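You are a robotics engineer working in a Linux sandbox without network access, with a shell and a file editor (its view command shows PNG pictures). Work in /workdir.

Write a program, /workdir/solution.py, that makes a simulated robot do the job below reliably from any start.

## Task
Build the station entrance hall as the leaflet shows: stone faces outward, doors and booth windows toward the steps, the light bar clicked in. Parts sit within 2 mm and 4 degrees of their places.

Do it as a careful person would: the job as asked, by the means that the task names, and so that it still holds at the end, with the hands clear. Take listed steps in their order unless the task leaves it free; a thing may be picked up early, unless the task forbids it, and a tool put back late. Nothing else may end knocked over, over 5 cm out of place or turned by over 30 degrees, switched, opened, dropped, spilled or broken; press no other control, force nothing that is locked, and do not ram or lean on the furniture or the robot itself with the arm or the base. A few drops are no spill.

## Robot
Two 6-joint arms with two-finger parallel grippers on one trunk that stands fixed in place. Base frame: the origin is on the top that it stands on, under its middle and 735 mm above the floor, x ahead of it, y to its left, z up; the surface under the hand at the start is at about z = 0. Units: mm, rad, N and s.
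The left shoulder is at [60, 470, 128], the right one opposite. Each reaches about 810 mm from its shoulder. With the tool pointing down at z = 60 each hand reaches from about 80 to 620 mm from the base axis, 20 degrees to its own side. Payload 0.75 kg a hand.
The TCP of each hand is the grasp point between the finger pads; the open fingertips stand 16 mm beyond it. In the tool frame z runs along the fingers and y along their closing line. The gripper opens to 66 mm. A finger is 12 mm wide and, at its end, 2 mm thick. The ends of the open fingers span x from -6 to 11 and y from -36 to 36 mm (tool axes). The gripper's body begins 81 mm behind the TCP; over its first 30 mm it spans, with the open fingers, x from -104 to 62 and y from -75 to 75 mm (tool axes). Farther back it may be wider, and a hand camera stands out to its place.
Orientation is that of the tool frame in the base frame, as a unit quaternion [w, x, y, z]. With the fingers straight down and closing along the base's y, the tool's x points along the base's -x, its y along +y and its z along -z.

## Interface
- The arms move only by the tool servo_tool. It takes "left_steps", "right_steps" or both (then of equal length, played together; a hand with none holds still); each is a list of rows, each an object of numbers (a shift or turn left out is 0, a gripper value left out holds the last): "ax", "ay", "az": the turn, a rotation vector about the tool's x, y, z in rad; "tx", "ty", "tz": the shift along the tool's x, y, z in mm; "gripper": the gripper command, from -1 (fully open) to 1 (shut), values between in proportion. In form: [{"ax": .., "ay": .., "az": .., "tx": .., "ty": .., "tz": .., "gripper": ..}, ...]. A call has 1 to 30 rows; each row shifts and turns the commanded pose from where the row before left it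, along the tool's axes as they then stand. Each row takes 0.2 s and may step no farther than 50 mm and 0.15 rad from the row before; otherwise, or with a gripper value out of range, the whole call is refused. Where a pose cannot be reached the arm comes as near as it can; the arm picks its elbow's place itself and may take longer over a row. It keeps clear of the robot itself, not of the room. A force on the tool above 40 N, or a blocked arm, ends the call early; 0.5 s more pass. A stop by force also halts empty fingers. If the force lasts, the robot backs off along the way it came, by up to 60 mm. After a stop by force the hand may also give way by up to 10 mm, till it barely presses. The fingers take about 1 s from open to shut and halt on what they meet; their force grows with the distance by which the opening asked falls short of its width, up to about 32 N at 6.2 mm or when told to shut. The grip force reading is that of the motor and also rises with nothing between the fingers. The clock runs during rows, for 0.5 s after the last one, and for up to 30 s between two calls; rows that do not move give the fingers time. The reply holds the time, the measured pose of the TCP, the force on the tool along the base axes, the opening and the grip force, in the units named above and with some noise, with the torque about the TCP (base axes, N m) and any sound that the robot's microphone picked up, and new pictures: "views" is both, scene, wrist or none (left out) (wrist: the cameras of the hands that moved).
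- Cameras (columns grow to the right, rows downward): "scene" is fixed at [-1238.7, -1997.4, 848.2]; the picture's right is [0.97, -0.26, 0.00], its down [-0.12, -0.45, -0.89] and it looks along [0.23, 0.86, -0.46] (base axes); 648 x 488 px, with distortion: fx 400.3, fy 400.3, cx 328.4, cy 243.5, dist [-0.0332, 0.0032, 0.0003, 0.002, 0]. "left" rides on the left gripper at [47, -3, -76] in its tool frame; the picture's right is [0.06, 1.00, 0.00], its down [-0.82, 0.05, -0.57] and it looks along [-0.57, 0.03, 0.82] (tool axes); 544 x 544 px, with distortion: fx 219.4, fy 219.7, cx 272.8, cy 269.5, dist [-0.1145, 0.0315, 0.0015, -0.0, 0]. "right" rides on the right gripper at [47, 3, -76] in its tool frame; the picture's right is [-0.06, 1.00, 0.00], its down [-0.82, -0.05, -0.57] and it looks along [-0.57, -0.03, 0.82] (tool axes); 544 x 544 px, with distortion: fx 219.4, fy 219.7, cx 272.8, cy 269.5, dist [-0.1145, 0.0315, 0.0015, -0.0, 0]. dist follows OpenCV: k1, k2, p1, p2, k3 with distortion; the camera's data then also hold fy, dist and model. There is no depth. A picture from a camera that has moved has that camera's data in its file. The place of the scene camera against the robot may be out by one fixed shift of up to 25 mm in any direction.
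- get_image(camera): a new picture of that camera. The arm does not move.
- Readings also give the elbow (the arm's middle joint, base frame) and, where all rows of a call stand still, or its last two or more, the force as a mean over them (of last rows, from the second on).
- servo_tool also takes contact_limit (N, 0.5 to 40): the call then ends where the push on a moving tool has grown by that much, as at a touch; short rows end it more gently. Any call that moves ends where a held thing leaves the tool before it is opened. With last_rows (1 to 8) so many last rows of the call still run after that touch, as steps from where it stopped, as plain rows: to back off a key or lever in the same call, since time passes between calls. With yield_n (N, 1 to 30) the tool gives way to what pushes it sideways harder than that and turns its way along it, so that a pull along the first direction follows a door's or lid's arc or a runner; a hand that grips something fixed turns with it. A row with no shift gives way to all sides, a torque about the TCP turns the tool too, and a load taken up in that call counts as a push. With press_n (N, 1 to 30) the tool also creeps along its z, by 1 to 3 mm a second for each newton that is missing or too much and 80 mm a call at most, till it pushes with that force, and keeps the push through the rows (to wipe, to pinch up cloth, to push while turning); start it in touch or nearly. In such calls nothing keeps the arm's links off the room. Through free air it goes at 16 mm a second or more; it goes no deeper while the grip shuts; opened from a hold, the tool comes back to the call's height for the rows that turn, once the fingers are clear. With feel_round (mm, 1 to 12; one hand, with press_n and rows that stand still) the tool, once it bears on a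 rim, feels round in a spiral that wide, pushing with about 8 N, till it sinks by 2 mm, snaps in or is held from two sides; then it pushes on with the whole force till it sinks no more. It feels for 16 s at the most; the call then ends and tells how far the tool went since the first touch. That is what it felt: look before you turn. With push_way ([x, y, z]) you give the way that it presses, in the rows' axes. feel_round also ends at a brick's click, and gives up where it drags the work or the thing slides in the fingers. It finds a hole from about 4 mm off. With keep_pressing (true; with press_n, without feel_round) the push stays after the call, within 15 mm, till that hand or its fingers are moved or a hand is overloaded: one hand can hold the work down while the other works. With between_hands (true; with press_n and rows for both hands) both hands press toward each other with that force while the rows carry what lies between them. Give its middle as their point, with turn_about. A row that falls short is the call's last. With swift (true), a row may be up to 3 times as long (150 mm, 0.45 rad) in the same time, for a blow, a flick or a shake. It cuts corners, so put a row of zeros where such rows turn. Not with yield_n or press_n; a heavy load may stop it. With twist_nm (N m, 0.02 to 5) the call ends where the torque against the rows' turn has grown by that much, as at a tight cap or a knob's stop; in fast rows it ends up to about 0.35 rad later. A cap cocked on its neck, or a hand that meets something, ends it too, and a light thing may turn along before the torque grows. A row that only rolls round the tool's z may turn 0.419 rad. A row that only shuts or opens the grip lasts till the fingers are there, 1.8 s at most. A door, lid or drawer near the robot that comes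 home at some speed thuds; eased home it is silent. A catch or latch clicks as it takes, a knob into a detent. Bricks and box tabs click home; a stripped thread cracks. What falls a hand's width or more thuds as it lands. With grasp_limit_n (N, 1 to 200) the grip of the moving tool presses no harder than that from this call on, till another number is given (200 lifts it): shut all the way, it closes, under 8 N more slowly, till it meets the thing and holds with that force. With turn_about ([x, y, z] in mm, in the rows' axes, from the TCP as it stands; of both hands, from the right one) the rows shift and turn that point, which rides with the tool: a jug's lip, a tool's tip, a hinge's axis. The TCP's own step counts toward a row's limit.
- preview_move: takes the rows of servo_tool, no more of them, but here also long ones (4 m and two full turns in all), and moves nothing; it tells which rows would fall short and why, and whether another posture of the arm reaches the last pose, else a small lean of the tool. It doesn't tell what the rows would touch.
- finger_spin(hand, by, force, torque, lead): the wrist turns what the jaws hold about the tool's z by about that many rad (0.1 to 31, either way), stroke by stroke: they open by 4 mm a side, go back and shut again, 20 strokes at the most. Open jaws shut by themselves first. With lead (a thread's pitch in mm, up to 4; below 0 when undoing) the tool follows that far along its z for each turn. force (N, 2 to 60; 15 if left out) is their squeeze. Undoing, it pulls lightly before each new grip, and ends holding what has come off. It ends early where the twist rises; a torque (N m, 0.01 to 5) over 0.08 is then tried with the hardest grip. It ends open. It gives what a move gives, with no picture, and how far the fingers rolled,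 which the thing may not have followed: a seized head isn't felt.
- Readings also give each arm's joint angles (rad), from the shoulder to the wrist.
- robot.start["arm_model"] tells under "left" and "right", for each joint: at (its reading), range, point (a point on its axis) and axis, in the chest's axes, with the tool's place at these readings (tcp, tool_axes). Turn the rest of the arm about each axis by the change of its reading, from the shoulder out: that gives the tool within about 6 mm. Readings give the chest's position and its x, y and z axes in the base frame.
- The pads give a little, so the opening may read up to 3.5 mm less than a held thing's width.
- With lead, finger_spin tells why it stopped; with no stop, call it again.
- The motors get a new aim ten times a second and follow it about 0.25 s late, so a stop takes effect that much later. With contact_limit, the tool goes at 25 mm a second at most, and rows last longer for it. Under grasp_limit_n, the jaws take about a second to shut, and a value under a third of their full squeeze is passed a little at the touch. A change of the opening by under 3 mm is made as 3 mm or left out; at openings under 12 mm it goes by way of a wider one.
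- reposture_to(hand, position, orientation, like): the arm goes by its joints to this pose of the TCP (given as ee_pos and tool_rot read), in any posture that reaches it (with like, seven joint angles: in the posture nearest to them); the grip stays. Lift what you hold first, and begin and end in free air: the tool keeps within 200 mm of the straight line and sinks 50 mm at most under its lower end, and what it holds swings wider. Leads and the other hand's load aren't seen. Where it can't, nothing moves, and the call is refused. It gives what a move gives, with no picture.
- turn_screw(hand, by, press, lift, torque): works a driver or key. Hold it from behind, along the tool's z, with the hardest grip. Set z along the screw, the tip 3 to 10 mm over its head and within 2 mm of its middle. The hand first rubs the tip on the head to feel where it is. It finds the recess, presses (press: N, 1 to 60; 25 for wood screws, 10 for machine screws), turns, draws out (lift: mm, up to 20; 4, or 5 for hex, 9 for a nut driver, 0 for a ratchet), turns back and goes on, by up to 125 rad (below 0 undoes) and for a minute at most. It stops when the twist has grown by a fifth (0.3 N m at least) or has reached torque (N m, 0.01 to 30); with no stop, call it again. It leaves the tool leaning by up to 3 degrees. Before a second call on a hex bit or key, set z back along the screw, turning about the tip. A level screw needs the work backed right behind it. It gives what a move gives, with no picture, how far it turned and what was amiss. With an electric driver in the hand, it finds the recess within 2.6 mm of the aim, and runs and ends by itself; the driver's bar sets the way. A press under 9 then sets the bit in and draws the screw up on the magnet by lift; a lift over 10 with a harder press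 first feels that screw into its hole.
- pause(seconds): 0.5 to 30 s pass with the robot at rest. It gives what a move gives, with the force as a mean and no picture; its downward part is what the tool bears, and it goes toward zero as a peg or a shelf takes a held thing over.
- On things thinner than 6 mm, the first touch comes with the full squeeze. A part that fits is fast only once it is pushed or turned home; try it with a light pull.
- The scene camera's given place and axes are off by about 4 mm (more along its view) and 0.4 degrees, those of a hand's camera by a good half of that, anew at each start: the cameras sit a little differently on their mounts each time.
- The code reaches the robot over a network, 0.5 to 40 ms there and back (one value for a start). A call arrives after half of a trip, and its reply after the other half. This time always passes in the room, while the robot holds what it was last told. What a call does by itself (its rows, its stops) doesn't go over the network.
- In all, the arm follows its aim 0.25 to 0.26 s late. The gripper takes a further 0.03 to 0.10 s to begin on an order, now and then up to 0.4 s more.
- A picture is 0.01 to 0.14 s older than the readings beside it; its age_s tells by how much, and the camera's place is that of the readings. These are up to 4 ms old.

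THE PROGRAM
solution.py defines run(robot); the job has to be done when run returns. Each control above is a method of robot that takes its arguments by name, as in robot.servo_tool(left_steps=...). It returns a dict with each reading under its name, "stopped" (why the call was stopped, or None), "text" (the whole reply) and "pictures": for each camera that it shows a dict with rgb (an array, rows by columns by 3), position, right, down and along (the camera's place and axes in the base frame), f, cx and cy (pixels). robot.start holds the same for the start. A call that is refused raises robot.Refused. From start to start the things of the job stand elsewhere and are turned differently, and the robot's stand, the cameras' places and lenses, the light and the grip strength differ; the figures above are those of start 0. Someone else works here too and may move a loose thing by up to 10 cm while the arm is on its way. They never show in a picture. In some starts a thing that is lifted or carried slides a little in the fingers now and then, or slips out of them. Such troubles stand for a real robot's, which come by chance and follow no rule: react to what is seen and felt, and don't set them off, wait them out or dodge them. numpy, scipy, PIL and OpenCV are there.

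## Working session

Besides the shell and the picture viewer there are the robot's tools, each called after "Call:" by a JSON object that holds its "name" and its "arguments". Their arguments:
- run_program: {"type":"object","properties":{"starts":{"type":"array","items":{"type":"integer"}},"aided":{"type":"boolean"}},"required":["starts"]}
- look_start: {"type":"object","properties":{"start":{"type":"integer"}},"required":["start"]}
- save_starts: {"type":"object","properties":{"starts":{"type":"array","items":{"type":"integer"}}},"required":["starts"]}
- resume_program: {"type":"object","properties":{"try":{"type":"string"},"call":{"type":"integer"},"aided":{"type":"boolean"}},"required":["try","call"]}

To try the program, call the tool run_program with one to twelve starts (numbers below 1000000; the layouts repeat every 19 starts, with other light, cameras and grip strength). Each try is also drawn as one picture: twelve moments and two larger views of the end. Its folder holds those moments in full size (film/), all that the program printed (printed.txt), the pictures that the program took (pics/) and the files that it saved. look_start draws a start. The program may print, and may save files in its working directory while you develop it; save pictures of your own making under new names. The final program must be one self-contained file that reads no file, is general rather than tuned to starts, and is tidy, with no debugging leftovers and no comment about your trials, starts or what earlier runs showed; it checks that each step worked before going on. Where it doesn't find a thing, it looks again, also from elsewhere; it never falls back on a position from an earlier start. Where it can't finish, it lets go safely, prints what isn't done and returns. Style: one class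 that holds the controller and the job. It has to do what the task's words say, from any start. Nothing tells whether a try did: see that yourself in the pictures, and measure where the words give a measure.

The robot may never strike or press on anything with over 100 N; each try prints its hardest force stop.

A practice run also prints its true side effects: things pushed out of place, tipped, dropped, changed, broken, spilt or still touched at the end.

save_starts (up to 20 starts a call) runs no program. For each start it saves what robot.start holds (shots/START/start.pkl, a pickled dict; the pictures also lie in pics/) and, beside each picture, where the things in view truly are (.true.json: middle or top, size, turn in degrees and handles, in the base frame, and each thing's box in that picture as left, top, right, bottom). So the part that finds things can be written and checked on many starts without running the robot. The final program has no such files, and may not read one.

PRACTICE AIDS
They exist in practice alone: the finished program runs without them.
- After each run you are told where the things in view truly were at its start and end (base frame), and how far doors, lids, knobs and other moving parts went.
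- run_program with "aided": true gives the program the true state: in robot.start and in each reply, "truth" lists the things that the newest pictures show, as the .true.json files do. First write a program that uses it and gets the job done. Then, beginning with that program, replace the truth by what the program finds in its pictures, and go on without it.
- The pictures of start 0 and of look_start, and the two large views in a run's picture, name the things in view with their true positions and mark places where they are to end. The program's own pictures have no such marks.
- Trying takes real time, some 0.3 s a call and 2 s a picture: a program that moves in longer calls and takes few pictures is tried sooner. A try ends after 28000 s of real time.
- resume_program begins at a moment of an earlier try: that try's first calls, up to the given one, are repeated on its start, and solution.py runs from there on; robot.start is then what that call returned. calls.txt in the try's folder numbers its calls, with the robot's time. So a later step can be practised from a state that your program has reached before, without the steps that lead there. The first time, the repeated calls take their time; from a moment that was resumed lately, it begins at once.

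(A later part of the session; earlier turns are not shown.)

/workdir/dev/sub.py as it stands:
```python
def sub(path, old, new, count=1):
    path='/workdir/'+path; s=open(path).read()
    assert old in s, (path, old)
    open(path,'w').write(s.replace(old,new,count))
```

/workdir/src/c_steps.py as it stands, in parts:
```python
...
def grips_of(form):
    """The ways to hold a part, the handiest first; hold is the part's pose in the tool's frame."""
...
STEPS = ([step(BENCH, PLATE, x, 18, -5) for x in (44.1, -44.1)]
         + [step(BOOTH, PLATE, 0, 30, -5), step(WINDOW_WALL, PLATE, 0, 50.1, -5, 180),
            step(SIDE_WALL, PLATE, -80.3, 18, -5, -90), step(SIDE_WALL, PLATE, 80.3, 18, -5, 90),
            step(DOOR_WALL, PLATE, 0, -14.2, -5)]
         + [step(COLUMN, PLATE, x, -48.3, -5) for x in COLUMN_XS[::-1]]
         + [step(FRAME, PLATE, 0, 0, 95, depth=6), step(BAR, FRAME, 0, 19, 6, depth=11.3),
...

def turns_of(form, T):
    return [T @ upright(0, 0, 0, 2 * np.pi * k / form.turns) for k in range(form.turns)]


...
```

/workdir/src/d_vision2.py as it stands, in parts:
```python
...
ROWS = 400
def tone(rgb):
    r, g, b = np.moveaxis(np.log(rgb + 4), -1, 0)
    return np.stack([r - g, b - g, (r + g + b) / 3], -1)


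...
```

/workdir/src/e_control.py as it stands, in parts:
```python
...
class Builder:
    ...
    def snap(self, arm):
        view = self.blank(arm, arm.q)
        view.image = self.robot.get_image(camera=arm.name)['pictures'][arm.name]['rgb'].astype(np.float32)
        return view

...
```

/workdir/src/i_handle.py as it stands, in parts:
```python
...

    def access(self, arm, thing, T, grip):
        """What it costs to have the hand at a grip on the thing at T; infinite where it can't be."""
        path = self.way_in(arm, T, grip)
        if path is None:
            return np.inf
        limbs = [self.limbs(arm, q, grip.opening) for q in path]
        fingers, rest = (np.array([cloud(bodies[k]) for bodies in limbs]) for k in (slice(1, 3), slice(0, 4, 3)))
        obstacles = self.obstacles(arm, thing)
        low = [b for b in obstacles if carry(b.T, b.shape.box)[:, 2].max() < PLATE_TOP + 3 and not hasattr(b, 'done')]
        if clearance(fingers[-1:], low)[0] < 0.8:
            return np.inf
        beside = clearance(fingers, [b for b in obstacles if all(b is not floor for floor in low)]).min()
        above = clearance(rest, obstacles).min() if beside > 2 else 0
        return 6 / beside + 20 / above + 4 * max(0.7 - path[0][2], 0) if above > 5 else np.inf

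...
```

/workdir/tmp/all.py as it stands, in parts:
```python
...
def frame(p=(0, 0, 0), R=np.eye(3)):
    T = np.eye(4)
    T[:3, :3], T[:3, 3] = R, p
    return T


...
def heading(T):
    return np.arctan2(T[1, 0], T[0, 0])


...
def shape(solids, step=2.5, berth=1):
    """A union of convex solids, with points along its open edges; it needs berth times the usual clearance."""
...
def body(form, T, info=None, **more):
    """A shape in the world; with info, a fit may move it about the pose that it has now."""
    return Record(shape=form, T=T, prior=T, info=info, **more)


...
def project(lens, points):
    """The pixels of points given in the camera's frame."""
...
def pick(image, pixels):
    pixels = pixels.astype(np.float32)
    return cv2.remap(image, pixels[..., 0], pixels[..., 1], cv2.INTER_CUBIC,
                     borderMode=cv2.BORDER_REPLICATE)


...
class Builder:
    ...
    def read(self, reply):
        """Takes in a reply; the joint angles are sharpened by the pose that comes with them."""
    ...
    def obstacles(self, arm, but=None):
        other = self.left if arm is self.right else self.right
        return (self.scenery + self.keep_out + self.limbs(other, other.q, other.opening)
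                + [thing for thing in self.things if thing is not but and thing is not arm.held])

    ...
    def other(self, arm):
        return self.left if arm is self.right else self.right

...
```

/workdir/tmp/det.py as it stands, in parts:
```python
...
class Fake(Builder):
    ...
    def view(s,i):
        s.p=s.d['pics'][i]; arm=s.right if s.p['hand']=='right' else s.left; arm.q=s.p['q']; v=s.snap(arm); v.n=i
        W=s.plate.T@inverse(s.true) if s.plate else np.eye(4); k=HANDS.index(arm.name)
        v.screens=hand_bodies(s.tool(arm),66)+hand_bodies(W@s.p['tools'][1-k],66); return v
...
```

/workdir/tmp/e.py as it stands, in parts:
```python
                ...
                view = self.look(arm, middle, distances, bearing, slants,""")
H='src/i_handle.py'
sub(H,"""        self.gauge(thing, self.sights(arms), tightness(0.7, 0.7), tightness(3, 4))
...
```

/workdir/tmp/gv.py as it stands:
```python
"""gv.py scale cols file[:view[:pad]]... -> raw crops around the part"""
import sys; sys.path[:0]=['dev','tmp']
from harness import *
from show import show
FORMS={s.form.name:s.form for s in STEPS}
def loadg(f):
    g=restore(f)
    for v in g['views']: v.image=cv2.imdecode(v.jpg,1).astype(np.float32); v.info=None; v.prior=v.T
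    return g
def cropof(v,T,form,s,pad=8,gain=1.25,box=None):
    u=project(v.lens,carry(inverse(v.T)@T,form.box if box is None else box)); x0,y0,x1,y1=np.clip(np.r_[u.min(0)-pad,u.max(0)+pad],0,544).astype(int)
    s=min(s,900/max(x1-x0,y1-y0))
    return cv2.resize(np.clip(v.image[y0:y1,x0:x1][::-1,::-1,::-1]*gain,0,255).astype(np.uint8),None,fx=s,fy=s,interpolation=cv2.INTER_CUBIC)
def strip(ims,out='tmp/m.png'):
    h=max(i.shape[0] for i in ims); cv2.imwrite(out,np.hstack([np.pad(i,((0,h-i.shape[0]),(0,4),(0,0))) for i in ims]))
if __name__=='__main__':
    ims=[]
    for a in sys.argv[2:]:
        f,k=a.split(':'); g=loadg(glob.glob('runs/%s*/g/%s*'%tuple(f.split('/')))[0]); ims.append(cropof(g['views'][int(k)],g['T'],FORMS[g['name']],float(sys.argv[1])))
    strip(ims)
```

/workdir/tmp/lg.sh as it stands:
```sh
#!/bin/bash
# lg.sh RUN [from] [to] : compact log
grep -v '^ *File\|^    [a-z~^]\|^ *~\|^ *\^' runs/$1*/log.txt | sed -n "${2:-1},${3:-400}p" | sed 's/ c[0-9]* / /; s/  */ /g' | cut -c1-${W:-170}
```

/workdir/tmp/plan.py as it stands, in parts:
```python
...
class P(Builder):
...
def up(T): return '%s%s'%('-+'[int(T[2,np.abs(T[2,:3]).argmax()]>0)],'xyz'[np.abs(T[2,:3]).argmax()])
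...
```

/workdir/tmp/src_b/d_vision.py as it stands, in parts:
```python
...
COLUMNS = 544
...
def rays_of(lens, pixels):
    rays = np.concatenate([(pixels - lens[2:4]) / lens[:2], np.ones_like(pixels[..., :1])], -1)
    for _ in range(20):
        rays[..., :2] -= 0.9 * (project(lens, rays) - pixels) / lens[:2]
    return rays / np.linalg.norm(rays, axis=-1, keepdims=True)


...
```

```bash
cd /workdir && cat src/d_vision.py src/d_vision2.py
```

```text
# -------------------------------------------------------------------- vision

COLUMNS = 544
LIGHTS = ((0.35, 0.75), (0.55, 1), (0.9, 1.05))  # on upright and on level faces: dim, usual, bright
SPAN = 8.0  # so many pixels along an edge count as one measurement


def project(lens, points):
    """The pixels of points given in the camera's frame."""
    fx, fy, cx, cy, k1, k2, p1, p2 = lens
    z = np.maximum(points[..., 2], 1e-3)
    x, y = points[..., 0] / z, points[..., 1] / z
    r = np.minimum(x * x + y * y, 9)
    g = 1 + r * (k1 + k2 * r)
    return np.stack([fx * (x * g + 2 * p1 * x * y + p2 * (r + 2 * x * x)) + cx,
                     fy * (y * g + p1 * (r + 2 * y * y) + 2 * p2 * x * y) + cy], -1)


def rays_of(lens, pixels):
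    rays = np.concatenate([(pixels - lens[2:4]) / lens[:2], np.ones_like(pixels[..., :1])], -1)
    for _ in range(20):
        rays[..., :2] -= 0.9 * (project(lens, rays) - pixels) / lens[:2]
    return rays / np.linalg.norm(rays, axis=-1, keepdims=True)


def pick(image, pixels):
    pixels = pixels.astype(np.float32)
    return cv2.remap(image, pixels[..., 0], pixels[..., 1], cv2.INTER_CUBIC,
                     borderMode=cv2.BORDER_REPLICATE)


def outline(view, thing, others):
    """The edge points of a body that should show in a view, with their expected contrast."""
    s, M = thing.shape, inverse(view.T) @ thing.T
    P = carry(M, s.points)
    front1, front2 = (((n @ M[:3, :3].T) * P).sum(1) < 0 for n in (s.n1, s.n2))
    uv = project(view.lens, P)
    k = np.flatnonzero(((front1 != front2) | (front1 & ((s.n1 * s.n2).sum(1) < 0.8))) & (P[:, 2] > 10)
                       & (uv.min(1) > 5) & (uv[:, 0] < COLUMNS - 6) & (uv[:, 1] < 440))
    P, uv, along = P[k], uv[k], s.along[k] @ M[:3, :3].T
    tangent = (project(view.lens, P + 0.1 * along) - uv) / 0.1
    length = np.linalg.norm(tangent, axis=1) + 1e-9
    normal = tangent[:, ::-1] * (-1, 1) / length[:, None]
    side = np.cross(P, along)
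    side /= np.linalg.norm(side, axis=1, keepdims=True) + 1e-9
    rate = ((project(view.lens, P + 0.2 * side) - uv) * normal).sum(1, keepdims=True) / 0.2 + 1e-9
    probes = np.vstack([P + side / rate * d for d in (-1, 1, 0, -4, 4)])
    distance = np.linalg.norm(probes, axis=1)
    bodies = [thing] + [b for b in others if b is not thing] + view.screens
    rays = probes / distance[:, None] @ view.T[:3, :3].T
    hit = cast(bodies, view.T[:3, 3], rays)
    reach, who, stuff, distance, slant = (a.reshape(5, -1) for a in (*hit[:3], distance, -(rays * hit[3]).sum(1)))
    dim, usual, bright = (shade(hit[2], hit[3], light).reshape(5, len(k), 3) for light in LIGHTS)
    contrast = usual[1] - usual[0]
    ok = ((reach[2] > distance[2] - 0.6) & (stuff != HIDDEN).all(0) & (who[:2] == 0).any(0)
          & ((who[:2] != 0).any(0) | (slant[:2] > 0.2).all(0)) & (length > 0.2) & (np.abs(contrast).max(1) > 12)
          & ((who[:2] == 0) | (reach[:2] > distance[2] - 1.5)).all(0))
    extremes = np.where((stuff[0] == stuff[1])[:, None], contrast, [dim[1] - bright[0], bright[1] - dim[0]])
    extremes *= (stuff[:2] != ANY).all(0)[:, None]
    return Record(view=view, thing=thing, index=k[ok], points=s.points[k[ok]], uv=uv[ok],
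                  normal=normal[ok], extremes=extremes[:, ok], gain=(side * rate)[ok], depth=P[ok, 2],
                  span=np.minimum(length[ok], SPAN) / SPAN)


def find_edges(line, reach, count=4):
    """Adds to an outline the offsets and strengths of the edges found across it."""
    steps = np.arange(-reach - 1.5, reach + 1.6, 0.5)
    across = line.uv[:, None] + steps[:, None] * line.normal[:, None]
    tangent = line.normal[:, None, ::-1] * (1, -1)
    profile = sum(pick(line.view.image, across + s * tangent) for s in (-1, 0, 1)) / 3
    light = (np.maximum(profile, 0) / 255) ** 2.2
    after, before = light[:, 3:] + light[:, 2:-1], light[:, 1:-2] + light[:, :-3]
    slope = np.linalg.norm(after - before, axis=2) * (np.einsum('nkc,enc->enk', after - before, line.extremes) >= 0).any(0)
    a, b, c = slope[:, :-2], slope[:, 1:-1], slope[:, 2:]
    strength = b * 58 * ((after + before).mean(2)[:, 1:-1] / 4 + 0.004) ** -0.545
    strength *= (b > a) & (b >= c) & (strength > 5)
    place = steps[2:-3] + 0.25 + 0.25 * np.clip((a - c) / np.minimum(a - 2 * b + c, -1e-6), -2, 2)
    best = np.argsort(-strength, 1)[:, :count]
    line.offsets = np.take_along_axis(place, best, 1)
    line.strengths = np.minimum(np.abs(np.take_along_axis(strength, best, 1)), 60) ** 1.5
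    return line


def agreement(line, M, sigma):
    """Each outline point's miss in pixels and its weight, with the body at M in the camera."""
    P = carry(M, line.points)
    miss = line.offsets - ((line.gain * P).sum(1) * line.depth / P[:, 2])[:, None]
    weight = line.strengths * np.exp(-0.5 * (miss / sigma) ** 2)
    total = weight.sum(1)
    return (weight * miss).sum(1) / (total + 1e-9), total / (total + 40)


def leverage(line, item):
    """How far a nudge of the line's body, or of its view, moves each point across the outline."""
    P, g = carry(line.thing.T, line.points), line.gain @ line.view.T[:3, :3].T
    return np.c_[g, np.cross(P - item.T[:3, 3], g)] * (1 if item is line.thing else -1)


def fit(views, things, others):
    """Moves the views, and the things that are free, till outlines and pictures agree.

    The search across the outlines begins as wide as the poses are in doubt and then narrows. Each view
    and thing gets the count of its measurements, the share of them that were found, and its covariance.
    """
    free = [item for item in views + things if item.info is not None]
    slot = {id(item): slice(6 * i, 6 * i + 6) for i, item in enumerate(free)}
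    world = list({id(b): b for b in things + others}.values())
    for scale in (1, 0.4, 0.16, 0.06):
        lines = [line for view in views for thing in things for line in [outline(view, thing, world)] if len(line.uv)]
        for line in lines:
            line.free = [item for item in (line.thing, line.view) if item.info is not None]
            spread = sum(((J @ np.linalg.inv(item.info)) * J).sum(1).mean()
                         for item in line.free for J in [leverage(line, item)])
            line.sigma = scale * min(np.sqrt(spread), 7)
            find_edges(line, max(round(2 * line.sigma), 3))
        for shrink in (1, 0.75, 0.55):
            H, pull = np.zeros((6 * len(free),) * 2), np.zeros(6 * len(free))
            for item in free:
                H[slot[id(item)], slot[id(item)]] = item.info
                pull[slot[id(item)]] = item.info @ offset(item.prior, item.T)
            for line in lines:
                sigma = max(line.sigma, 1.3) * shrink
                line.miss, line.weight = agreement(line, inverse(line.view.T) @ line.thing.T, sigma)
                J = np.zeros((len(line.uv), len(pull)))
                for item in line.free:
                    J[:, slot[id(item)]] = leverage(line, item)
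                weighted = J.T * line.span * line.weight / sigma ** 2
                H += weighted @ J
                pull += weighted @ line.miss
            step = np.linalg.solve(H, pull)
            for item in free:
                item.T = nudge(item.T, step[slot[id(item)]])
        if all(line.sigma <= 1.3 for line in lines):
            break
    spread = np.linalg.inv(H)
    for item in views + things:
        own = [line for line in lines if item is line.thing or item is line.view]
        item.count = sum(line.span.sum() for line in own)
        item.share = sum(line.span @ line.weight for line in own) / max(item.count, 1)
        item.spread = spread[slot[id(item)], slot[id(item)]] if item.info is not None else None
    return lines

# Searching goes by colour: a pose scores where its pixels fit the part better than they fit
# what is known to stand there. Colours are binned by red/green, blue/green and brightness.

TONE_LOW, TONE_STEP, TONE_BINS = np.array([-0.9, -0.9, 2.5]), np.array([0.03, 0.03, 0.1]), (60, 42, 32)
STRANGE = 5.0
ROWS = 400


def tone(rgb):
    r, g, b = np.moveaxis(np.log(rgb + 4), -1, 0)
    return np.stack([r - g, b - g, (r + g + b) / 3], -1)


def facing(normal_z):
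    return (normal_z > 0.25).astype(int) + (normal_z > 0.7)


def oddness_table():
    """How odd each binned colour is for each stuff, on an upright, a sloping and a level face."""
    tones = TONE_LOW + (np.indices(TONE_BINS).reshape(3, -1).T + 0.5) * TONE_STEP
    table = np.zeros((len(COLOURS), 3, len(tones)), np.float32)
    for stuff, (level, shadow) in product(range(len(COLOURS)), enumerate((1, 0.45, 0))):
        usual = tone(COLOURS[stuff])
        hue = 0.035 + 0.03 * shadow + 0.13 * np.abs(usual[:2]).max() + 0.05 * max(4.5 - usual[2], 0)
        miss = tones - usual - shadow * np.array([0.01, -0.08, -0.66])
        miss /= np.c_[np.full((len(miss), 2), hue), np.where(miss[:, 2] < 0, 0.45, 0.2 + 0.15 * shadow)]
        table[stuff, level] = np.minimum(2.5 * np.log1p((miss ** 2).sum(1) / 3) + 0.5 * shadow, STRANGE)
    table[ANY] = 1.5
    return table


ODDNESS = oddness_table()


def digest(view, bodies):
    """Renders the known bodies into a view and bins its colours, freed of their cast."""
    grid = np.stack(np.meshgrid(np.arange(0.5, COLUMNS, 2), np.arange(0.5, ROWS, 2)), -1)
    view.rays = rays_of(view.lens, grid).reshape(-1, 3) @ view.T[:3, :3].T
    view.reach, view.stuff, view.level = np.full(len(view.rays), np.inf), *np.zeros((2, len(view.rays)), int)
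    paint(view, view.screens + bodies)
    tones = tone(view.image[:ROWS])
    plain = np.isin(view.stuff, (MAT, TABLE))
    tints = (tones[::2, ::2].reshape(-1, 3) - tone(COLOURS)[view.stuff])[plain]
    tints = tints[(np.abs(tints) < (0.2, 0.16, 0.6)).all(1)]
    tones -= np.median(tints, 0) + (0, 0, 0.02) if len(tints) > 2000 else 0
    view.bins = np.ravel_multi_index(np.moveaxis(((tones - TONE_LOW) / TONE_STEP).astype(int), -1, 0),
                                     TONE_BINS, 'clip').ravel()
    rows, columns = np.indices(tones.shape[:2]) // 2
    view.cell = (rows * grid.shape[1] + columns).ravel().astype(np.int32)


def paint(view, bodies):
    reach, _, stuff, normal = cast(bodies, view.T[:3, 3], view.rays)
    k = reach < view.reach
    view.reach[k], view.stuff[k], view.level[k] = reach[k], stuff[k], facing(normal[k, 2])
    view.odd = None


def sight(view, points):
    """The pixel's index for points in the camera's frame, and whether nothing known hides them."""
    u, v = np.moveaxis((project(view.lens.astype(np.float32), points) + 0.5).astype(int), -1, 0)
    inside = (points[..., 2] > 10) & (u >= 0) & (u < COLUMNS) & (v >= 0) & (v < ROWS)
    pixel = (v * COLUMNS + u) * inside
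    distance = np.sqrt(np.einsum('...i,...i', points, points))
    return pixel, inside & (distance < view.reach[view.cell[pixel]] + 6), distance


def oddness(view):
    """How odd each pixel is for the known bodies at it or next to it, lit or in shadow."""
    if view.odd is None:
        view.odd, width = STRANGE, COLUMNS // 2
        for step in (0, -1, 1, -width, width):
            cell = np.clip(view.cell + step, 0, len(view.stuff) - 1)
            lit, shaded = (ODDNESS[view.stuff[cell], level, view.bins] for level in (view.level[cell], 0))
            view.odd = np.minimum(view.odd, np.minimum(lit, shaded + 0.5) + 0.5 * bool(step))
    return view.odd


def evidence(views, form, poses, thin=1):
    """For each pose of a shape, how much better it explains the views, and its area in them."""
    points, normals, stuffs, areas = (a[::thin] for a in vars(form.skin).values())
    gain, area = np.zeros((2, len(poses)))
    level = facing(poses[:, 2, :3] @ normals.T)
    for view in views:
        M = (inverse(view.T) @ poses).astype(np.float32)
        middle = M[:, :3, :3] @ form.middle + M[:, :3, 3]
        k = np.flatnonzero((middle[:, 2] > 0) & (middle[:, 1] < middle[:, 2]) & ((middle ** 2).sum(1) < 520 ** 2))
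        turn = M[k, :3, :3].transpose(0, 2, 1)
        P = points.astype(np.float32) @ turn + M[k, None, :3, 3]
        pixel, seen, distance = sight(view, P)
        slant = np.maximum(-np.einsum('...i,...i', P, normals.astype(np.float32) @ turn), 0) / distance
        weight = seen * slant * areas * thin * (view.lens[0] / np.maximum(distance, 100)) ** 2
        gain[k] += (weight * (oddness(view)[pixel] - ODDNESS[stuffs, level[k], view.bins[pixel]])).sum(1)
        area[k] += weight.sum(1)
    return gain, area


def promise(views, form, points):
    """How well the colours seen at each point speak for a shape there."""
    best = ODDNESS[np.unique(form.skin.stuffs)].min((0, 1))
    total, count = np.zeros((2, len(points)))
    for view in views:
        pixel, seen, distance = sight(view, carry(inverse(view.T), points).astype(np.float32))
        seen &= distance < 520
        total += seen * (oddness(view)[pixel] - best[view.bins[pixel]] - 1)
        count += seen
    return np.maximum(total / (count + 1.5), 0)


def marks(views, thing):
    """Two votes on a part: that its front is where it is taken to be, and that it has red doors.

    The booth's front has the windows; a wall's stone face has light pediments over the upper windows.
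    """
    if thing.shape is BOOTH:
        return np.subtract(*evidence(views, BOOTH, np.array([thing.T, thing.T @ HALF_TURN]))[0]) / 100, 0
    if 'wall' not in thing.shape.name:
        return 0, 0
    bays, votes = BAYS[np.abs(BAYS) < thing.shape.high[0]], np.zeros(2)
    spots = ((-3, 87.5), (3, 87.5), (-15.3, 87.5), (15.3, 87.5), (-4, 29), (4, 29))
    for view, side in product(views, (-1, 1)):
        M = inverse(view.T) @ thing.T
        P = carry(M, [[(x + dx, 3.2 * side, z) for dx, z in spots] for x in bays])
        _, seen, distance = sight(view, P)
        red, _, light = tone(np.maximum(pick(view.image, project(view.lens, P)), 0)).T
        weight = np.maximum(-side * P[:, 0] @ M[:3, 1] / distance[:, 0] - 0.3, 0)
        relief = light[:2].mean(0) - light[2:4].mean(0)
        votes += (-side * (weight * seen[:, :4].all(1)) @ np.clip(relief / 0.06 - 1, -1, 1),
                  (weight * seen[:, 4:].all(1) * (np.abs(bays) < 40)) @ np.clip(red[4:].mean(0) / 0.2 - 1, -1, 1))
    return votes


def spun(poses, turns, form):
    """Poses turned about the shape's middle by rotation vectors in world axes."""
    result = poses.copy()
    result[:, :3, :3] = Rotation.from_rotvec(turns).as_matrix() @ poses[:, :3, :3]
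    result[:, :3, 3] += (poses[:, :3, :3] - result[:, :3, :3]) @ form.middle
    return result


def jittered(poses, spread, random):
    """Poses nudged at random with this covariance."""
    x = random.multivariate_normal(np.zeros(6), spread, len(poses))
    result = poses.copy()
    result[:, :3, :3] = Rotation.from_rotvec(x[:, 3:]).as_matrix() @ poses[:, :3, :3]
    result[:, :3, 3] += x[:, :3]
    return result


def evolve(poses, rate, vary, rounds=14, keep=24):
    """Improves poses by varying the best of them, by less and less; returns the best one."""
    scores = rate(poses, 5)
    poses = poses[np.argsort(-scores)[:keep * 6]]
    scores = rate(poses, 1)
    for scale in np.geomspace(1, 0.12, rounds):
        best = np.argsort(-scores)[:max(int(keep * scale), 5)]
        young = vary(poses[np.resize(best, 130)], scale)
        poses, scores = np.vstack([poses[best], young]), np.r_[scores[best], rate(young, 1)]
    return poses[scores.argmax()]
```

```bash
cd /workdir && cat dev/harness.py tmp/plan.py tmp/r.sh tmp/sum.py; cat solution.py
```

```text
"""logging, overlays, truth comparison and checkpoints around src/*"""
import glob,pickle,sys,time,os,io,traceback,resource
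os.environ.setdefault('OMP_NUM_THREADS','1'); os.environ.setdefault('OPENBLAS_NUM_THREADS','1')
SRC=os.environ.get('SRC','/workdir/src')
_code=''.join(open(f).read() for f in sorted(glob.glob(SRC+'/[a-y]_*.py')))
_name='/workdir/tmp/all.py'
if os.path.basename(os.getcwd()).count('_start'):
    _name=os.path.abspath('all.py')
open(_name,'w').write(_code)
exec(compile(_code,_name,'exec'))
cv2.setNumThreads(1)
np.set_printoptions(precision=2,suppress=True,linewidth=170)
def d6(x): return np.r_[x[:3],np.degrees(x[3:])].round(2)
def s6(x): return '[%.1f %.1f %.1f | %.1f %.1f %.1f]'%tuple(d6(x))
def overlay(view,lines,s=3,pad=25,box=None):
    L=[l for l in lines if l.view is view or l.view.image is view.image]
    U=[project(view.lens,carry(inverse(l.view.T)@l.thing.T,l.points)) for l in L]
    if box is None:
        A=np.vstack(U) if U else np.array([[0,0],[544,544]]); box=np.clip(np.r_[A.min(0)-pad,A.max(0)+pad],0,544)
    x0,y0,x1,y1=[int(v) for v in box]
    if x1-x0<8 or y1-y0<8: x0,y0,x1,y1,s=0,0,544,544,1
    s=max(1,min(s,800//max(x1-x0,y1-y0)))
    im=cv2.resize(np.ascontiguousarray(view.image[y0:y1,x0:x1,::-1]).astype(np.uint8),None,fx=s,fy=s,interpolation=cv2.INTER_CUBIC)
    for l,u in zip(L,U):
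        for p,w in zip(((u-[x0,y0]+.5)*s-.5).round().astype(int),l.weight):
            cv2.circle(im,(int(p[0]),int(p[1])),1 if s>2 else 0,(0,255,0) if w>.4 else (0,0,255),-1)
    return np.ascontiguousarray(im[::-1,::-1])
NAMES={'bench':'double bench','booth':'ticket booth','side wall':'short side wall','roof':'gabled roof','turret':'clock turret'}
def _shapes():
    out={}
    for k,v in list(globals().items()):
        if k.isupper():
            if isinstance(v,Record) and hasattr(v,'planes'): out[k]=v
            elif isinstance(v,list):
                for i,w in enumerate(v):
                    if isinstance(w,Record): out['%s.%d'%(k,i)]=w
    return out
SHAPES=_shapes(); IDS={}
for k,v in SHAPES.items(): IDS.setdefault(id(v),k)
class Pk(pickle.Pickler):
    def persistent_id(s,o): return IDS.get(id(o)) if isinstance(o,Record) else None
class Upk(pickle.Unpickler):
    def persistent_load(s,k): return SHAPES[k]
def save(o,f):
    with open(f,'wb') as h: Pk(h).dump(o)
def restore(f): return Upk(open(f,'rb')).load()
def note(r): return ' / '.join(x for x in r['text'].split('\n') if not x.startswith(('left_','right_','clock','chest','truth','right joints','left joints','left:','right:')))[:300]
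LIMITS=dict(wall=600,troubles=3)
class Proxy:
    def __init__(s,robot,n=0): s.robot=robot; s.n=n; s.start=robot.start; s.Refused=robot.Refused; s.t0=time.time(); s.log=[]; s.clock=robot.start.get('clock',0); s.last=[]
    def __getattr__(s,k):
        f=getattr(s.robot,k)
        def call(**kw):
            s.n+=1
            if time.time()-s.t0>LIMITS['wall']: raise KeyboardInterrupt('wall limit')
            try: r=f(**kw)
            except s.robot.Refused as e: print('  REFUSED',k,str(e)[:200]); raise
            s.clock=r.get('clock',s.clock)
            if r.get('truth'): s.last=r['truth']
            s.log.append((s.n,k,{a:(b if not a.endswith('steps') else len(b)) for a,b in kw.items()},{a:b for a,b in r.items() if a!='pictures'}))
            if k=='servo_tool':
                t=note(r)
                if r['stopped'] or 'heard' in t or 'click' in t or 'thud' in t or 'sound' in t or 'out of reach' in t: print('   #%d STOP/NOTE'%s.n,r['stopped'],'|',t)
            return r
        return call
_fit=fit; LAST=[]
def fit(views,things,others):
    lines=_fit(views,things,others); LAST[:]=[views,things,lines]; return lines
class Dev(Builder):
    verbose=1
    def __init__(s,robot,resume=None):
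        os.makedirs('o',exist_ok=True); s.t0=time.time(); s.verbose=1
        if resume:
            s.robot=Proxy(robot,resume[1]); s.reply=robot.start; vars(s).update(restore('/workdir/runs/%s/ck_%d.pkl'%resume))
            for t in s.things: t.racked=getattr(t,'racked',t.shape.high[2]>90 and not t.done)
        else: super().__init__(Proxy(robot))
    def say(s,*a): print('#%d %.0fs c%.0f'%(s.robot.n,s.robot.clock,time.process_time()),*a)
    def checkpoint(s):
        st={k:v for k,v in vars(s).items() if k not in('robot','reply','views','t0','verbose')}; st['views']=[]
        save(st,'ck_%d.pkl'%s.robot.n)
    def true_plate(s):
        n=int(os.getcwd().split('start')[-1])%19
        return upright(352,-200-100*(n in(13,14,15)),21,-90*DEG)
    def versus(s,thing):
        T=s.true_plate()@inverse(s.plate.T)@thing.T; form=thing.shape; c=carry(T,form.middle)
        C=[t for t in s.robot.last if t['name']==NAMES.get(form.name,form.name)]; tilt=np.degrees(np.arccos(np.clip(T[2,2],-1,1)))
        at='at (%.1f %.1f %.1f) yaw %.1f tilt %.1f'%(*c,heading(T)/DEG,tilt)
        if not C: return at
        t=min(C,key=lambda t:np.linalg.norm(t['centre']-c)); m=360/form.turns if form is not DOME else 1e-3; dy=(heading(T)/DEG-t['yaw']+m/2)%m-m/2
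        bad=np.linalg.norm(c-t['centre'])>4 or (abs(dy)>6 and t['tilt']<40) or abs(tilt-t['tilt'])>8
        return at+' truth %s %.0f %d'%(np.array(t['centre']),t['yaw'],t['tilt'])+' BAD'*bool(bad)
    def pics(s,tag,thing):
        views,things,lines=LAST
        for v in views:
            u=project(v.lens,carry(inverse(v.T)@thing.T,thing.shape.box)); b=np.clip(np.r_[u.min(0)-40,u.max(0)+40],0,544)
            cv2.imwrite('o/%04d_%s_%s.jpg'%(s.robot.n,tag,v.arm.name[0]),overlay(v,lines,3,box=b),[1,90])
    def dump(s,tag,thing,views):
        os.makedirs('g',exist_ok=True); W=s.plate.T@inverse(s.true_plate()); c=carry(inverse(W)@thing.T,thing.shape.middle)
        C=[t for t in s.robot.last if t['name']==NAMES.get(thing.shape.name,thing.shape.name)]; t=min(C,key=lambda t:np.linalg.norm(t['centre']-c)) if C else None
        save(dict(name=thing.shape.name,T=thing.T,W=W,truth=t,held=thing is s.right.held,goal=getattr(s,'goal',None),others=[body(b.shape,b.T) for b in s.scenery+s.things if b is not thing],
             views=[Record(T=v.T,lens=v.lens,screens=v.screens,hand=v.arm.name,jpg=cv2.imencode('.jpg',v.image.astype(np.uint8),[1,97,cv2.IMWRITE_JPEG_SAMPLING_FACTOR,cv2.IMWRITE_JPEG_SAMPLING_FACTOR_444])[1]) for v in views]),'g/%04d_%s_%s.pkl'%(s.robot.n,tag,thing.shape.name.replace(' ','')))
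    def set_up(s):
        super().set_up(); s.say('set up; missing',[f.name for f in s.missing()])
        for t in s.things: print('    %-13s merit %.2f share %.2f'%(t.shape.name,t.merit,t.share),s.versus(t))
        sd=np.sqrt(np.diag(s.doubt))
        for a in s.arms: print('   ',a.name,'joints',np.degrees(s.errors[a.slot][:6]),'base',s6(s.errors[a.slot][12:18]),'eye',s6(s.errors[a.slot][18:]),'sd',s6(sd[a.slot][18:]))
    def register(s,v):
        n=len(s.fixes); super().register(v)
        if s.verbose>2: s.say('register',v.arm.name,len(s.fixes)>n,'share %.2f n %d'%(v.share,v.count),s6(offset(v.T,v.prior)))
    def install(s,step):
        s.tries=0; s.checkpoint(); s.say('=== step',[t is step for t in STEPS].index(True),step.form.name); ok=super().install(step); return ok
    def recover(s):
        s.tries=getattr(s,'tries',0)+1
        if s.tries>LIMITS['troubles']: raise KeyboardInterrupt('too many troubles')
        super().recover()
    def inspect(s,thing):
        f=super().inspect(thing); s.say('inspect',thing.shape.name,'NONE' if f is None else 'merit %.2f share %.2f '%(f.merit,f.share)+s.versus(f)); return f
    def refine(s,views,thing,info):
        T=thing.T; super().refine(views,thing,info)
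        if getattr(s,'taking',0): s.say('  refine share %.2f n %d'%(thing.share,thing.count),s6(offset(thing.T,T))); s.pics('take',thing); s.dump('take',thing,views)
    def take(s,arm,thing,grip):
        G=thing.T@inverse(grip.hold); s.say('take',arm.name,thing.shape.name,'point',grip.point,'axis',grip.axis,'cost %.1f'%grip.cost,'tool z',G[:3,2],'x',G[:3,0]); s.taking=1
        try: ok=super().take(arm,thing,grip)
        finally: s.taking=0
        s.say('  taken' if ok else '  no way','opening %.1f'%arm.opening, s6(offset(arm.hold,grip.hold)) if ok else ''); return ok
    def sights(s,arms,learn=True):
        P=[s.blank(a,a.q).T for a in arms]; V=super().sights(arms,learn); s.cams=' '.join('%.1f/%.2f'%(np.linalg.norm(v.T[:3,3]-p[:3,3]),v.share) for v,p in zip(V,P)); return V
    def gauge(s,thing,views,close,wide):
        T=thing.T; V=super().gauge(thing,views,close,wide); tries,q=s.trials; del s.trials; best=[t for t in tries if t.views is V][0]
        s.say('  gauge n %d'%best.count,' '.join('%s%.2f/%.1f(%.1f)'%('*'*(t is best),t.share,g,np.abs(carry(t.T,thing.shape.box)-carry(T,thing.shape.box)).max()) for t,g in zip(tries,q)),'change',s6(offset(thing.T,T)),'cams',s.cams)
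        print('          ',s.versus(thing),*(['goal',s6(offset(thing.T,s.goal))] if getattr(s,'goal',None) is not None else []))
        LAST[:]=[V,[best],best.lines]; thing.shape is BOOTH and print('    front vote %.1f'%marks(V,thing)[0]); s.pics('gauge',thing); s.dump('gauge',thing,views); return V
    def seat(s,step,base,turn):
        s.goal=base.place@turn; s.checkpoint()
        try: return super().seat(step,base,turn)
        finally: s.goal=None
    def bring(s,arm,T,step=10,**o):
        r=super().bring(arm,T,step,**o)
        if getattr(s,'goal',None) is not None: s.say('  bring to %.1f ->'%(T[2,3]-s.goal[2,3]),s6(offset(arm.held.T,s.goal)),'F',arm.force)
        return r
    def press(s,arm,forces):
        n=len(s.robot.log); T=s.tool(arm); r=super().press(arm,forces); P=[np.array(x[3]['right_ee_pos'])-s.robot.log[n-1][3]['right_ee_pos'] for x in s.robot.log[n:]]
        s.say('  press',r,' '.join('(%.1f %.1f %.1f)F%.0f'%(*p,x[3]['right_contact_force'][2]) for p,x in zip(P,s.robot.log[n:]))); return r
    def watch(s,T):
        r=super().watch(T); s.say('  watch from',(s.blank(s.left,s.left.q).T[:3,3]-T[:3,3]).round(),len(r)); return r
    def set_down(s,arm,T):
        s.say('set down at',T[:3,3].round(),'up',T[2,:3].round(1)); return super().set_down(arm,T)
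def main(robot,job,cls=None,resume=None):
    out=sys.stdout; sys.stdout=open('log.txt','w',buffering=1); b=None
    try:
        b=(cls or Dev)(robot,resume); job(b)
    except BaseException: traceback.print_exc(file=sys.stdout); print(traceback.format_exc().strip().split('\n')[-1][:150],file=out)
    finally:
        if b is not None:
            b.say('END wall %.0f rss %d MB'%(time.time()-b.t0,resource.getrusage(0).ru_maxrss/1024)); pickle.dump(b.robot.log,open('calls.pkl','wb'))
        sys.stdout=out
"""offline planning of whole jobs"""
from gv import *
class P(Builder):
    def __init__(s,n):
        s.start=pickle.load(open(f'shots/{n}/start.pkl','rb')); Builder.__init__(s,s); T=upright(352,-200-100*(n in(13,14,15)),21,-90*DEG)
        s.plate=body(PLATE,T,place=T); s.scenery+=[body(f,T) for f in BOARD]+[s.plate]
        s.things=[body(FORMS[k],T,done=False,racked=False) for k,T in pickle.load(open('tmp/lay/%d.pkl'%n,'rb'))]
        for a in s.arms: s.park(a)
    def park(s,arm): arm.q=s.readings_for(arm,HOMES[arm.name])
def up(T): return '%s%s'%('-+'[int(T[2,np.abs(T[2,:3]).argmax()]>0)],'xyz'[np.abs(T[2,:3]).argmax()])
if __name__=='__main__':
  for n in map(int,sys.argv[1:]):
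    b=P(n); out=[]; t00=time.time()
    for i,step in enumerate(STEPS):
        base=next(t for t in [b.plate]+b.things if t.shape is step.base); C=[t for t in b.things if t.shape is step.form and not t.done]
        if not C: out.append('%d MISSING'%i); continue
        thing=min(C,key=lambda t:nearness(t.T[:3,3],SHOULDER['right'])); o='%d %s (%d %d %s)'%(i,step.form.name,*thing.T[:2,3],up(thing.T)); t0=time.time(); k=0
        for k in range(5):
            p=next(b.plans(thing,turns_of(step.form,base.T@step.place)),None)
            if p is None: o+=' NONE'; k=9; break
            thing.T=p[2]
            if p[3]: break
            o+=' %s%.0f>(%d %d %s)'%(p[0].name[0],p[1].cost,*p[2][:2,3],up(p[2]))
        else: o+=' LOOP'
        thing.T=base.T@step.place; thing.done=True
        if k: out.append(o+' %.0fs'%(time.time()-t0))
    print(n,'; '.join(out),flush=True)
#!/bin/bash
cd /workdir; f=$1; shift; python -c "
import sys; sys.path[:0]=['dev','tmp']; sys.argv=sys.argv[0:]; exec(open('tmp/$f.py').read())" "$@"
"""sum.py RUN: one line per step"""
import sys,re,glob
for f in sorted(glob.glob('runs/%s*/log.txt'%sys.argv[1])):
    T=open(f).read(); parts=re.split(r'(?m)^(?=#\d+ \S+ \S+ === step)',T); print('==',f.split('/')[1],re.findall(r'(?m)^.*(?:END.*|set up.*)$',T))
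    out=[]
    for p in parts:
        m=re.match(r'#(\d+) \S+ \S+ === step (\d+) (.*)',p)
        if not m: continue
        pecks=len(re.findall(r'bring to [0-9.]+ ->.*\n(?=.*bring to (?:1\.[58]|2\.8|3\.[14]|8\.1|[7-9]\.\d|14\.3) )',p)); g=re.findall(r'gauge n \d+ .*?\*([0-9.]+)/\S+?\(([0-9.]+)\)',p)
        out.append('%s:%s#%s t%d g%d s%.2f m%.0f'%(m[2],m[3].split()[0][:4],m[1],p.count('taken'),len(g),min([float(a) for a,_ in g]+[1]),max([float(b) for _,b in g]+[0]))+' BAD'*('BAD' in p)
          +''.join('\n      !'+x[:130] for x in re.findall(r'(?m)(?:Trying again: |STOP/NOTE|REFUSED|^\w*(?:Error|Interrupt|Trouble))(.*)',p)))
    print(' | '.join(out))
import sys; sys.path.insert(0,'/workdir/dev')
from harness import *
def job(b):
    LIMITS.update(wall=4500,troubles=4)
    b.build()
def run(robot): main(robot,job)
```

```bash
cd /workdir
grep -h END runs/030*/log.txt; cat dev/sub.py; cat tmp/gv.py | head -40; cat tmp/pk.sh tmp/st.sh tmp/when.py
```

```text
#910 1324s c324 END wall 1819 rss 460 MB
#1052 1748s c605 END wall 2157 rss 483 MB
#868 1223s c306 END wall 1686 rss 496 MB
#739 1082s c266 END wall 1383 rss 484 MB
def sub(path, old, new, count=1):
    path='/workdir/'+path; s=open(path).read()
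    assert old in s, (path, old)
    open(path,'w').write(s.replace(old,new,count))
"""gv.py scale cols file[:view[:pad]]... -> raw crops around the part"""
import sys; sys.path[:0]=['dev','tmp']
from harness import *
from show import show
FORMS={s.form.name:s.form for s in STEPS}
def loadg(f):
    g=restore(f)
    for v in g['views']: v.image=cv2.imdecode(v.jpg,1).astype(np.float32); v.info=None; v.prior=v.T
    return g
def cropof(v,T,form,s,pad=8,gain=1.25,box=None):
    u=project(v.lens,carry(inverse(v.T)@T,form.box if box is None else box)); x0,y0,x1,y1=np.clip(np.r_[u.min(0)-pad,u.max(0)+pad],0,544).astype(int)
    s=min(s,900/max(x1-x0,y1-y0))
    return cv2.resize(np.clip(v.image[y0:y1,x0:x1][::-1,::-1,::-1]*gain,0,255).astype(np.uint8),None,fx=s,fy=s,interpolation=cv2.INTER_CUBIC)
def strip(ims,out='tmp/m.png'):
    h=max(i.shape[0] for i in ims); cv2.imwrite(out,np.hstack([np.pad(i,((0,h-i.shape[0]),(0,4),(0,0))) for i in ims]))
if __name__=='__main__':
    ims=[]
    for a in sys.argv[2:]:
        f,k=a.split(':'); g=loadg(glob.glob('runs/%s*/g/%s*'%tuple(f.split('/')))[0]); ims.append(cropof(g['views'][int(k)],g['T'],FORMS[g['name']],float(sys.argv[1])))
    strip(ims)
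#!/bin/bash
# pk.sh RUN STEP : pecks of one step, compactly
bash tmp/st.sh $1 $2 | python -c "
import sys,re
o=''
for l in sys.stdin:
    m=re.match(r'(\d+) bring to (\S+) -> \[(\S+) (\S+) (\S+) \| (\S+) (\S+) (\S+)\] F \[ *(\S+) +(\S+) +(\S+?) *\]',l)
    if m: o+=' %s>(%s %s %s)'%(m[2],m[3],m[4],m[5])+('F%d'%float(m[11]) if float(m[11])>3.5 else '')
    elif l.startswith(' at'): o+=' '+re.sub(r'yaw (\S+) tilt \S+ ',r'\1 ',l.strip())
    elif 'gauge' in l: o+='\n'+l.split()[0]+' '+re.search(r'\*\S+',l)[0]
    elif 'refine' not in l: o+='\n'+l.strip()
print(o)"
#!/bin/bash
# st.sh RUN STEP : log of one step
bash tmp/lg.sh $1 1 99999 | awk -v s="=== step $2 " 'index($0,"=== step"){p=index($0,s)} p' | sed 's/^#\([0-9]*\) [0-9]*s/\1/'
"""when.py RUN name : calls at which the truth of named things changes"""
import pickle,glob,sys,numpy as np
L=pickle.load(open(glob.glob('runs/%s*/calls.pkl'%sys.argv[1])[0],'rb')); seen={}
for n,k,kw,r in L:
    for t in r.get('truth') or []:
        if any(w in t['name'] for w in sys.argv[2:]):
            key=(t['name'],tuple(np.round(np.array(t['centre'])/4).astype(int)),int(t['tilt']/3))
            if key not in seen: seen[key]=n; print(n,t['name'],t['centre'],t['yaw'],t['tilt'])
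```

```bash
cd /workdir && cat > tmp/t2.py <<'E'
exec(open('tmp/plan.py').read().split("if __name__")[0])
for n in range(19):
    b=P(n); print(n,' '.join('%s(%d,%d,%d%s)'%(t.shape.name[:4],*t.T[:2,3],heading(t.T)/DEG,'' if up(t.T)=='+z' else up(t.T)) for t in b.things if t.shape.high[2]<90))
E
bash tmp/r.sh t2
```

```text
0 roof(430,-451,89) ceil(274,-435,-89) ligh(476,54,91) turr(470,-152,-124) boot(228,-151,141) benc(217,-311,-36) benc(131,17,-1) dome(475,-312,-33)
1 roof(474,-539,140) ceil(282,-474,92) ligh(458,-75,106) turr(311,-69,21) boot(130,-203,56) benc(220,-244,-32) benc(451,43,-146) dome(469,-408,27)
2 roof(430,-450,89) ceil(267,-415,76) ligh(458,-200,89) boot(53,-100,2) turr(468,54,-164) benc(139,-228,58) benc(184,-32,164) dome(438,-323,-53)
3 roof(431,-429,84) ceil(273,-513,-88) ligh(467,-118,-104) boot(246,-117,96) turr(170,-148,-87+y) benc(217,-293,-105) benc(150,-69,-70) dome(164,-381,84-y)
4 roof(430,-450,89) ceil(258,-412,103) ligh(458,-199,-90) turr(475,-81,-179) boot(193,3,106) benc(201,-103,-14) benc(100,-236,-71) dome(473,-303,-21)
5 roof(430,-450,89) ceil(274,-435,-89) ligh(458,-199,-90) turr(461,-38,162) boot(134,-195,55) benc(233,-188,-16) benc(82,-240,80) dome(183,-377,67)
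6 roof(414,-446,90) ceil(274,-435,-89) ligh(458,-200,89) turr(455,113,0) boot(130,-128,-54) dome(455,-321,-60) benc(190,-38,-38) benc(126,-246,110)
7 roof(430,-450,-90) ceil(269,-517,-88) ligh(458,-200,-90) turr(475,-81,-179) boot(193,-197,-56) benc(109,-233,-154) benc(193,70,82) dome(110,-331,-126)
8 roof(430,-451,-89) ceil(274,-435,-89) ligh(462,29,79) boot(105,-131,66) turr(185,20,-80+y) benc(170,-168,-65+y) benc(136,-361,165) dome(463,-334,12)
9 roof(456,-493,-177) ceil(274,-435,-89) ligh(183,-147,13) turr(467,-27,30) boot(175,-4,-154-x) benc(194,53,20) benc(108,-238,27) dome(157,-275,171)
10 roof(429,-450,90) ceil(274,-435,-90) turr(474,-186,-12) boot(115,29,-177) benc(149,-39,-177) benc(113,-336,-47) dome(476,-254,-42) ligh(126,-170,83)
11 roof(430,-450,89) ceil(274,-435,-89) ligh(458,-200,-90) turr(475,-49,-93) boot(148,-130,121) benc(48,-244,-114) benc(121,-59,50) dome(449,-331,-37)
12 roof(477,-534,-20) ceil(274,-435,-90) ligh(473,-175,99) boot(198,-62,-76) benc(418,-356,9) dome(145,-299,153) turr(397,163,92) benc(282,177,7)
13 roof(430,-551,89) ceil(274,-535,-89) ligh(459,-221,110) boot(159,-279,-55) benc(152,-214,-60) dome(475,-412,-75) turr(491,298,151) benc(179,-330,50)
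14 roof(427,-579,94) ceil(274,-535,-90) ligh(458,-300,89) boot(160,-306,-129) turr(318,85,170+y) benc(385,-430,160) benc(99,36,-33) dome(450,-404,-44)
15 roof(429,-550,-90) ceil(246,-516,-106) ligh(458,-300,-90) turr(444,-110,-154) boot(144,-248,-76) benc(143,-328,-80) benc(69,-267,142) dome(475,-412,-29)
16 roof(430,-450,-90) ceil(274,-435,-89) ligh(458,-199,89) turr(284,-71,-81) boot(127,-177,50) dome(439,-332,-1) benc(183,-413,0) benc(65,108,57)
17 roof(456,-531,-24) ceil(274,-435,-89) ligh(458,-199,-90) boot(448,42,-39) turr(365,174,155) benc(101,-359,153) benc(109,-96,0) dome(230,-314,-119)
18 roof(429,-450,89) ceil(274,-435,-90) ligh(458,-199,89) turr(459,-75,0) boot(103,-73,124) benc(164,-69,-88) benc(96,-327,102) dome(385,-330,-19)
```

```bash
cd /workdir && cp -r src tmp/src_c9 && python - <<'E'
import sys; sys.path.insert(0,'dev')
from sub import sub
sub('src/d_vision.py',"""                     borderMode=cv2.BORDER_REPLICATE)""","""                     borderMode=cv2.BORDER_REPLICATE).astype(np.float32)""")
sub('src/e_control.py',"['rgb'].astype(np.float32)","['rgb']")
sub('src/d_vision2.py',"ROWS = 400\n","""ROWS = 400
# What is known is rendered in cells of two by two pixels; CELLS holds each pixel's cell.
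CELL_CENTRES = np.stack(np.meshgrid(np.arange(0.5, COLUMNS, 2), np.arange(0.5, ROWS, 2)), -1).reshape(-1, 2)
CELLS = (np.arange(ROWS)[:, None] // 2 * (COLUMNS // 2) + np.arange(COLUMNS) // 2).ravel()
""")
sub('src/d_vision2.py',"np.log(rgb + 4)","np.log(rgb + 4.0)")
sub('src/d_vision2.py',"""    grid = np.stack(np.meshgrid(np.arange(0.5, COLUMNS, 2), np.arange(0.5, ROWS, 2)), -1)
    view.rays = rays_of(view.lens, grid).reshape(-1, 3) @ view.T[:3, :3].T
    view.reach, view.stuff, view.level = np.full(len(view.rays), np.inf), *np.zeros((2, len(view.rays)), int)
""","""    view.rays = (rays_of(view.lens, CELL_CENTRES) @ view.T[:3, :3].T).astype(np.float32)
    view.reach = np.full(len(view.rays), np.inf, np.float32)
    view.stuff, view.level = np.zeros((2, len(view.rays)), np.int8)
""")
sub('src/d_vision2.py',"""TONE_BINS, 'clip').ravel()
    rows, columns = np.indices(tones.shape[:2]) // 2
    view.cell = (rows * grid.shape[1] + columns).ravel().astype(np.int32)
""","""TONE_BINS, 'clip').ravel().astype(np.int32)
""")
sub('src/d_vision2.py',"view.cell[pixel]","CELLS[pixel]")
sub('src/d_vision2.py',"view.cell + step","CELLS + step")
E
grep -n "\.cell\|image" src/*.py tmp/det.py dev/data.py | head -30; cat tmp/dall.sh; free -m
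```

```text
src/d_vision.py:26:def pick(image, pixels):
src/d_vision.py:28:    return cv2.remap(image, pixels[..., 0], pixels[..., 1], cv2.INTER_CUBIC,
src/d_vision.py:70:    profile = sum(pick(line.view.image, across + s * tangent) for s in (-1, 0, 1)) / 3
src/d_vision2.py:44:    tones = tone(view.image[:ROWS])
src/d_vision2.py:126:        red, _, light = tone(np.maximum(pick(view.image, project(view.lens, P)), 0)).T
src/e_control.py:135:        view.image = self.robot.get_image(camera=arm.name)['pictures'][arm.name]['rgb']
tmp/det.py:15:    def get_image(s,camera): return dict(pictures={camera:s.p})
export OMP_NUM_THREADS=1
python3 tmp/det.py 0 2 4 6 8 10 12 14 16 18 > tmp/dA.txt 2>&1 & python3 tmp/det.py 1 3 5 7 9 11 13 15 17 > tmp/dB.txt 2>&1; wait; cat tmp/dA.txt tmp/dB.txt > tmp/d.txt
               total        used        free      shared  buff/cache   available
Mem:            3984         322        3516          13         378        3662
Swap:              0           0           0
```

```bash
cd /workdir && python - <<'E'
import sys; sys.path.insert(0,'dev')
from sub import sub
sub('src/d_vision2.py',"tone(np.maximum(pick(view.image, project(view.lens, P)), 0)).T","tone(pick(view.image, project(view.lens, P))).T")
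sub('src/c_steps.py',"""def turns_of(form, T):""","""def site_of(step):
    \"\"\"A step's place in the plate's frame.\"\"\"
    below = [other for other in STEPS if other.form is step.base]
    return site_of(below[0]) @ step.place if below else step.place


def turns_of(form, T):""")
sub('src/i_handle.py',"""    def access(self, arm, thing, T, grip):
        \"\"\"What it costs to have the hand at a grip on the thing at T; infinite where it can't be.\"\"\"
""","""    def access(self, arm, thing, T, grip, later=()):
        \"\"\"What it costs to have the hand at a grip on the thing at T; infinite where it can't be.

        The bodies in later count as if they stood there already.
        \"\"\"
""")
sub('src/i_handle.py',"obstacles = self.obstacles(arm, thing)\n        low","obstacles = self.obstacles(arm, thing) + list(later)\n        low")
E
cat > tmp/t2.py <<'E'
exec(open('tmp/plan.py').read().split("if __name__")[0])
for n in range(19):
    b=P(n); o=''
    for i,step in enumerate(STEPS):
        if i<13 and i not in (0,2): continue
        hall=[body(s.form,b.plate.T@site_of(s)) for s in STEPS[:i]]
        for t in [t for t in b.things if t.shape is step.form]:
            c=[min(b.access(a,t,t.T,g,l)+g.cost for a in b.arms for g in grips_of(t.shape)) for l in ([],hall)]
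            if c[1]>3 or c[1]>c[0]+.3: o+=' %s(%d,%d) %.1f>%.1f'%(t.shape.name[:5],*t.T[:2,3],*c)
    print(n,o,flush=True)
E
time bash tmp/r.sh t2
```

```text
0  light(476,54) 9.8>9.8 turre(470,-152) 1.0>inf dome(475,-312) 1.1>3.0
1  bench(451,43) inf>inf light(458,-75) 2.7>inf turre(311,-69) 3.5>inf
2  light(458,-200) 1.0>inf turre(468,54) 3.4>3.4 dome(438,-323) 1.0>4.1
3  light(467,-118) 1.7>inf dome(164,-381) 6.6>6.7
4  light(458,-199) 1.0>inf turre(475,-81) 1.4>inf dome(473,-303) 1.6>4.0
5  light(458,-199) 1.0>inf turre(461,-38) inf>inf dome(183,-377) 3.2>3.2
6  bench(190,-38) 5.3>5.3 light(458,-200) 1.0>inf dome(455,-321) 1.2>2.5
7  light(458,-200) 1.0>inf turre(475,-81) 1.4>inf
8  bench(170,-168) 4.1>4.1 bench(136,-361) 3.3>3.3 light(462,29) 10.4>10.4 turre(185,20) 4.4>4.4 dome(463,-334) 1.4>2.3
9  bench(194,53) 4.6>4.6 booth(175,-4) 5.9>5.9 turre(467,-27) inf>inf
10  bench(149,-39) 4.1>4.1 turre(474,-186) 0.9>inf dome(476,-254) 1.2>inf
11  light(458,-200) 1.0>inf dome(449,-331) 1.1>3.0
12  light(473,-175) 2.6>inf
13  bench(179,-330) 3.7>3.7 light(459,-221) 1.5>inf dome(475,-412) 1.1>4.1
14  light(458,-300) 1.0>inf dome(450,-404) 1.0>2.8
15  light(458,-300) 1.0>inf turre(444,-110) 4.3>4.3 dome(475,-412) 1.3>4.2
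16  bench(183,-413) 6.0>6.0 light(458,-199) 1.0>inf turre(284,-71) 2.9>inf dome(439,-332) 1.0>3.1
17  bench(101,-359) 4.2>4.2 booth(448,42) 4.8>4.8 light(458,-199) 1.0>inf dome(230,-314) 1.3>4.3
18  bench(96,-327) 3.8>3.8 light(458,-199) 1.0>inf turre(459,-75) 1.5>2.9 dome(385,-330) 1.2>3.9
real	8m16.898s
user	8m16.247s
sys	0m0.251s
```

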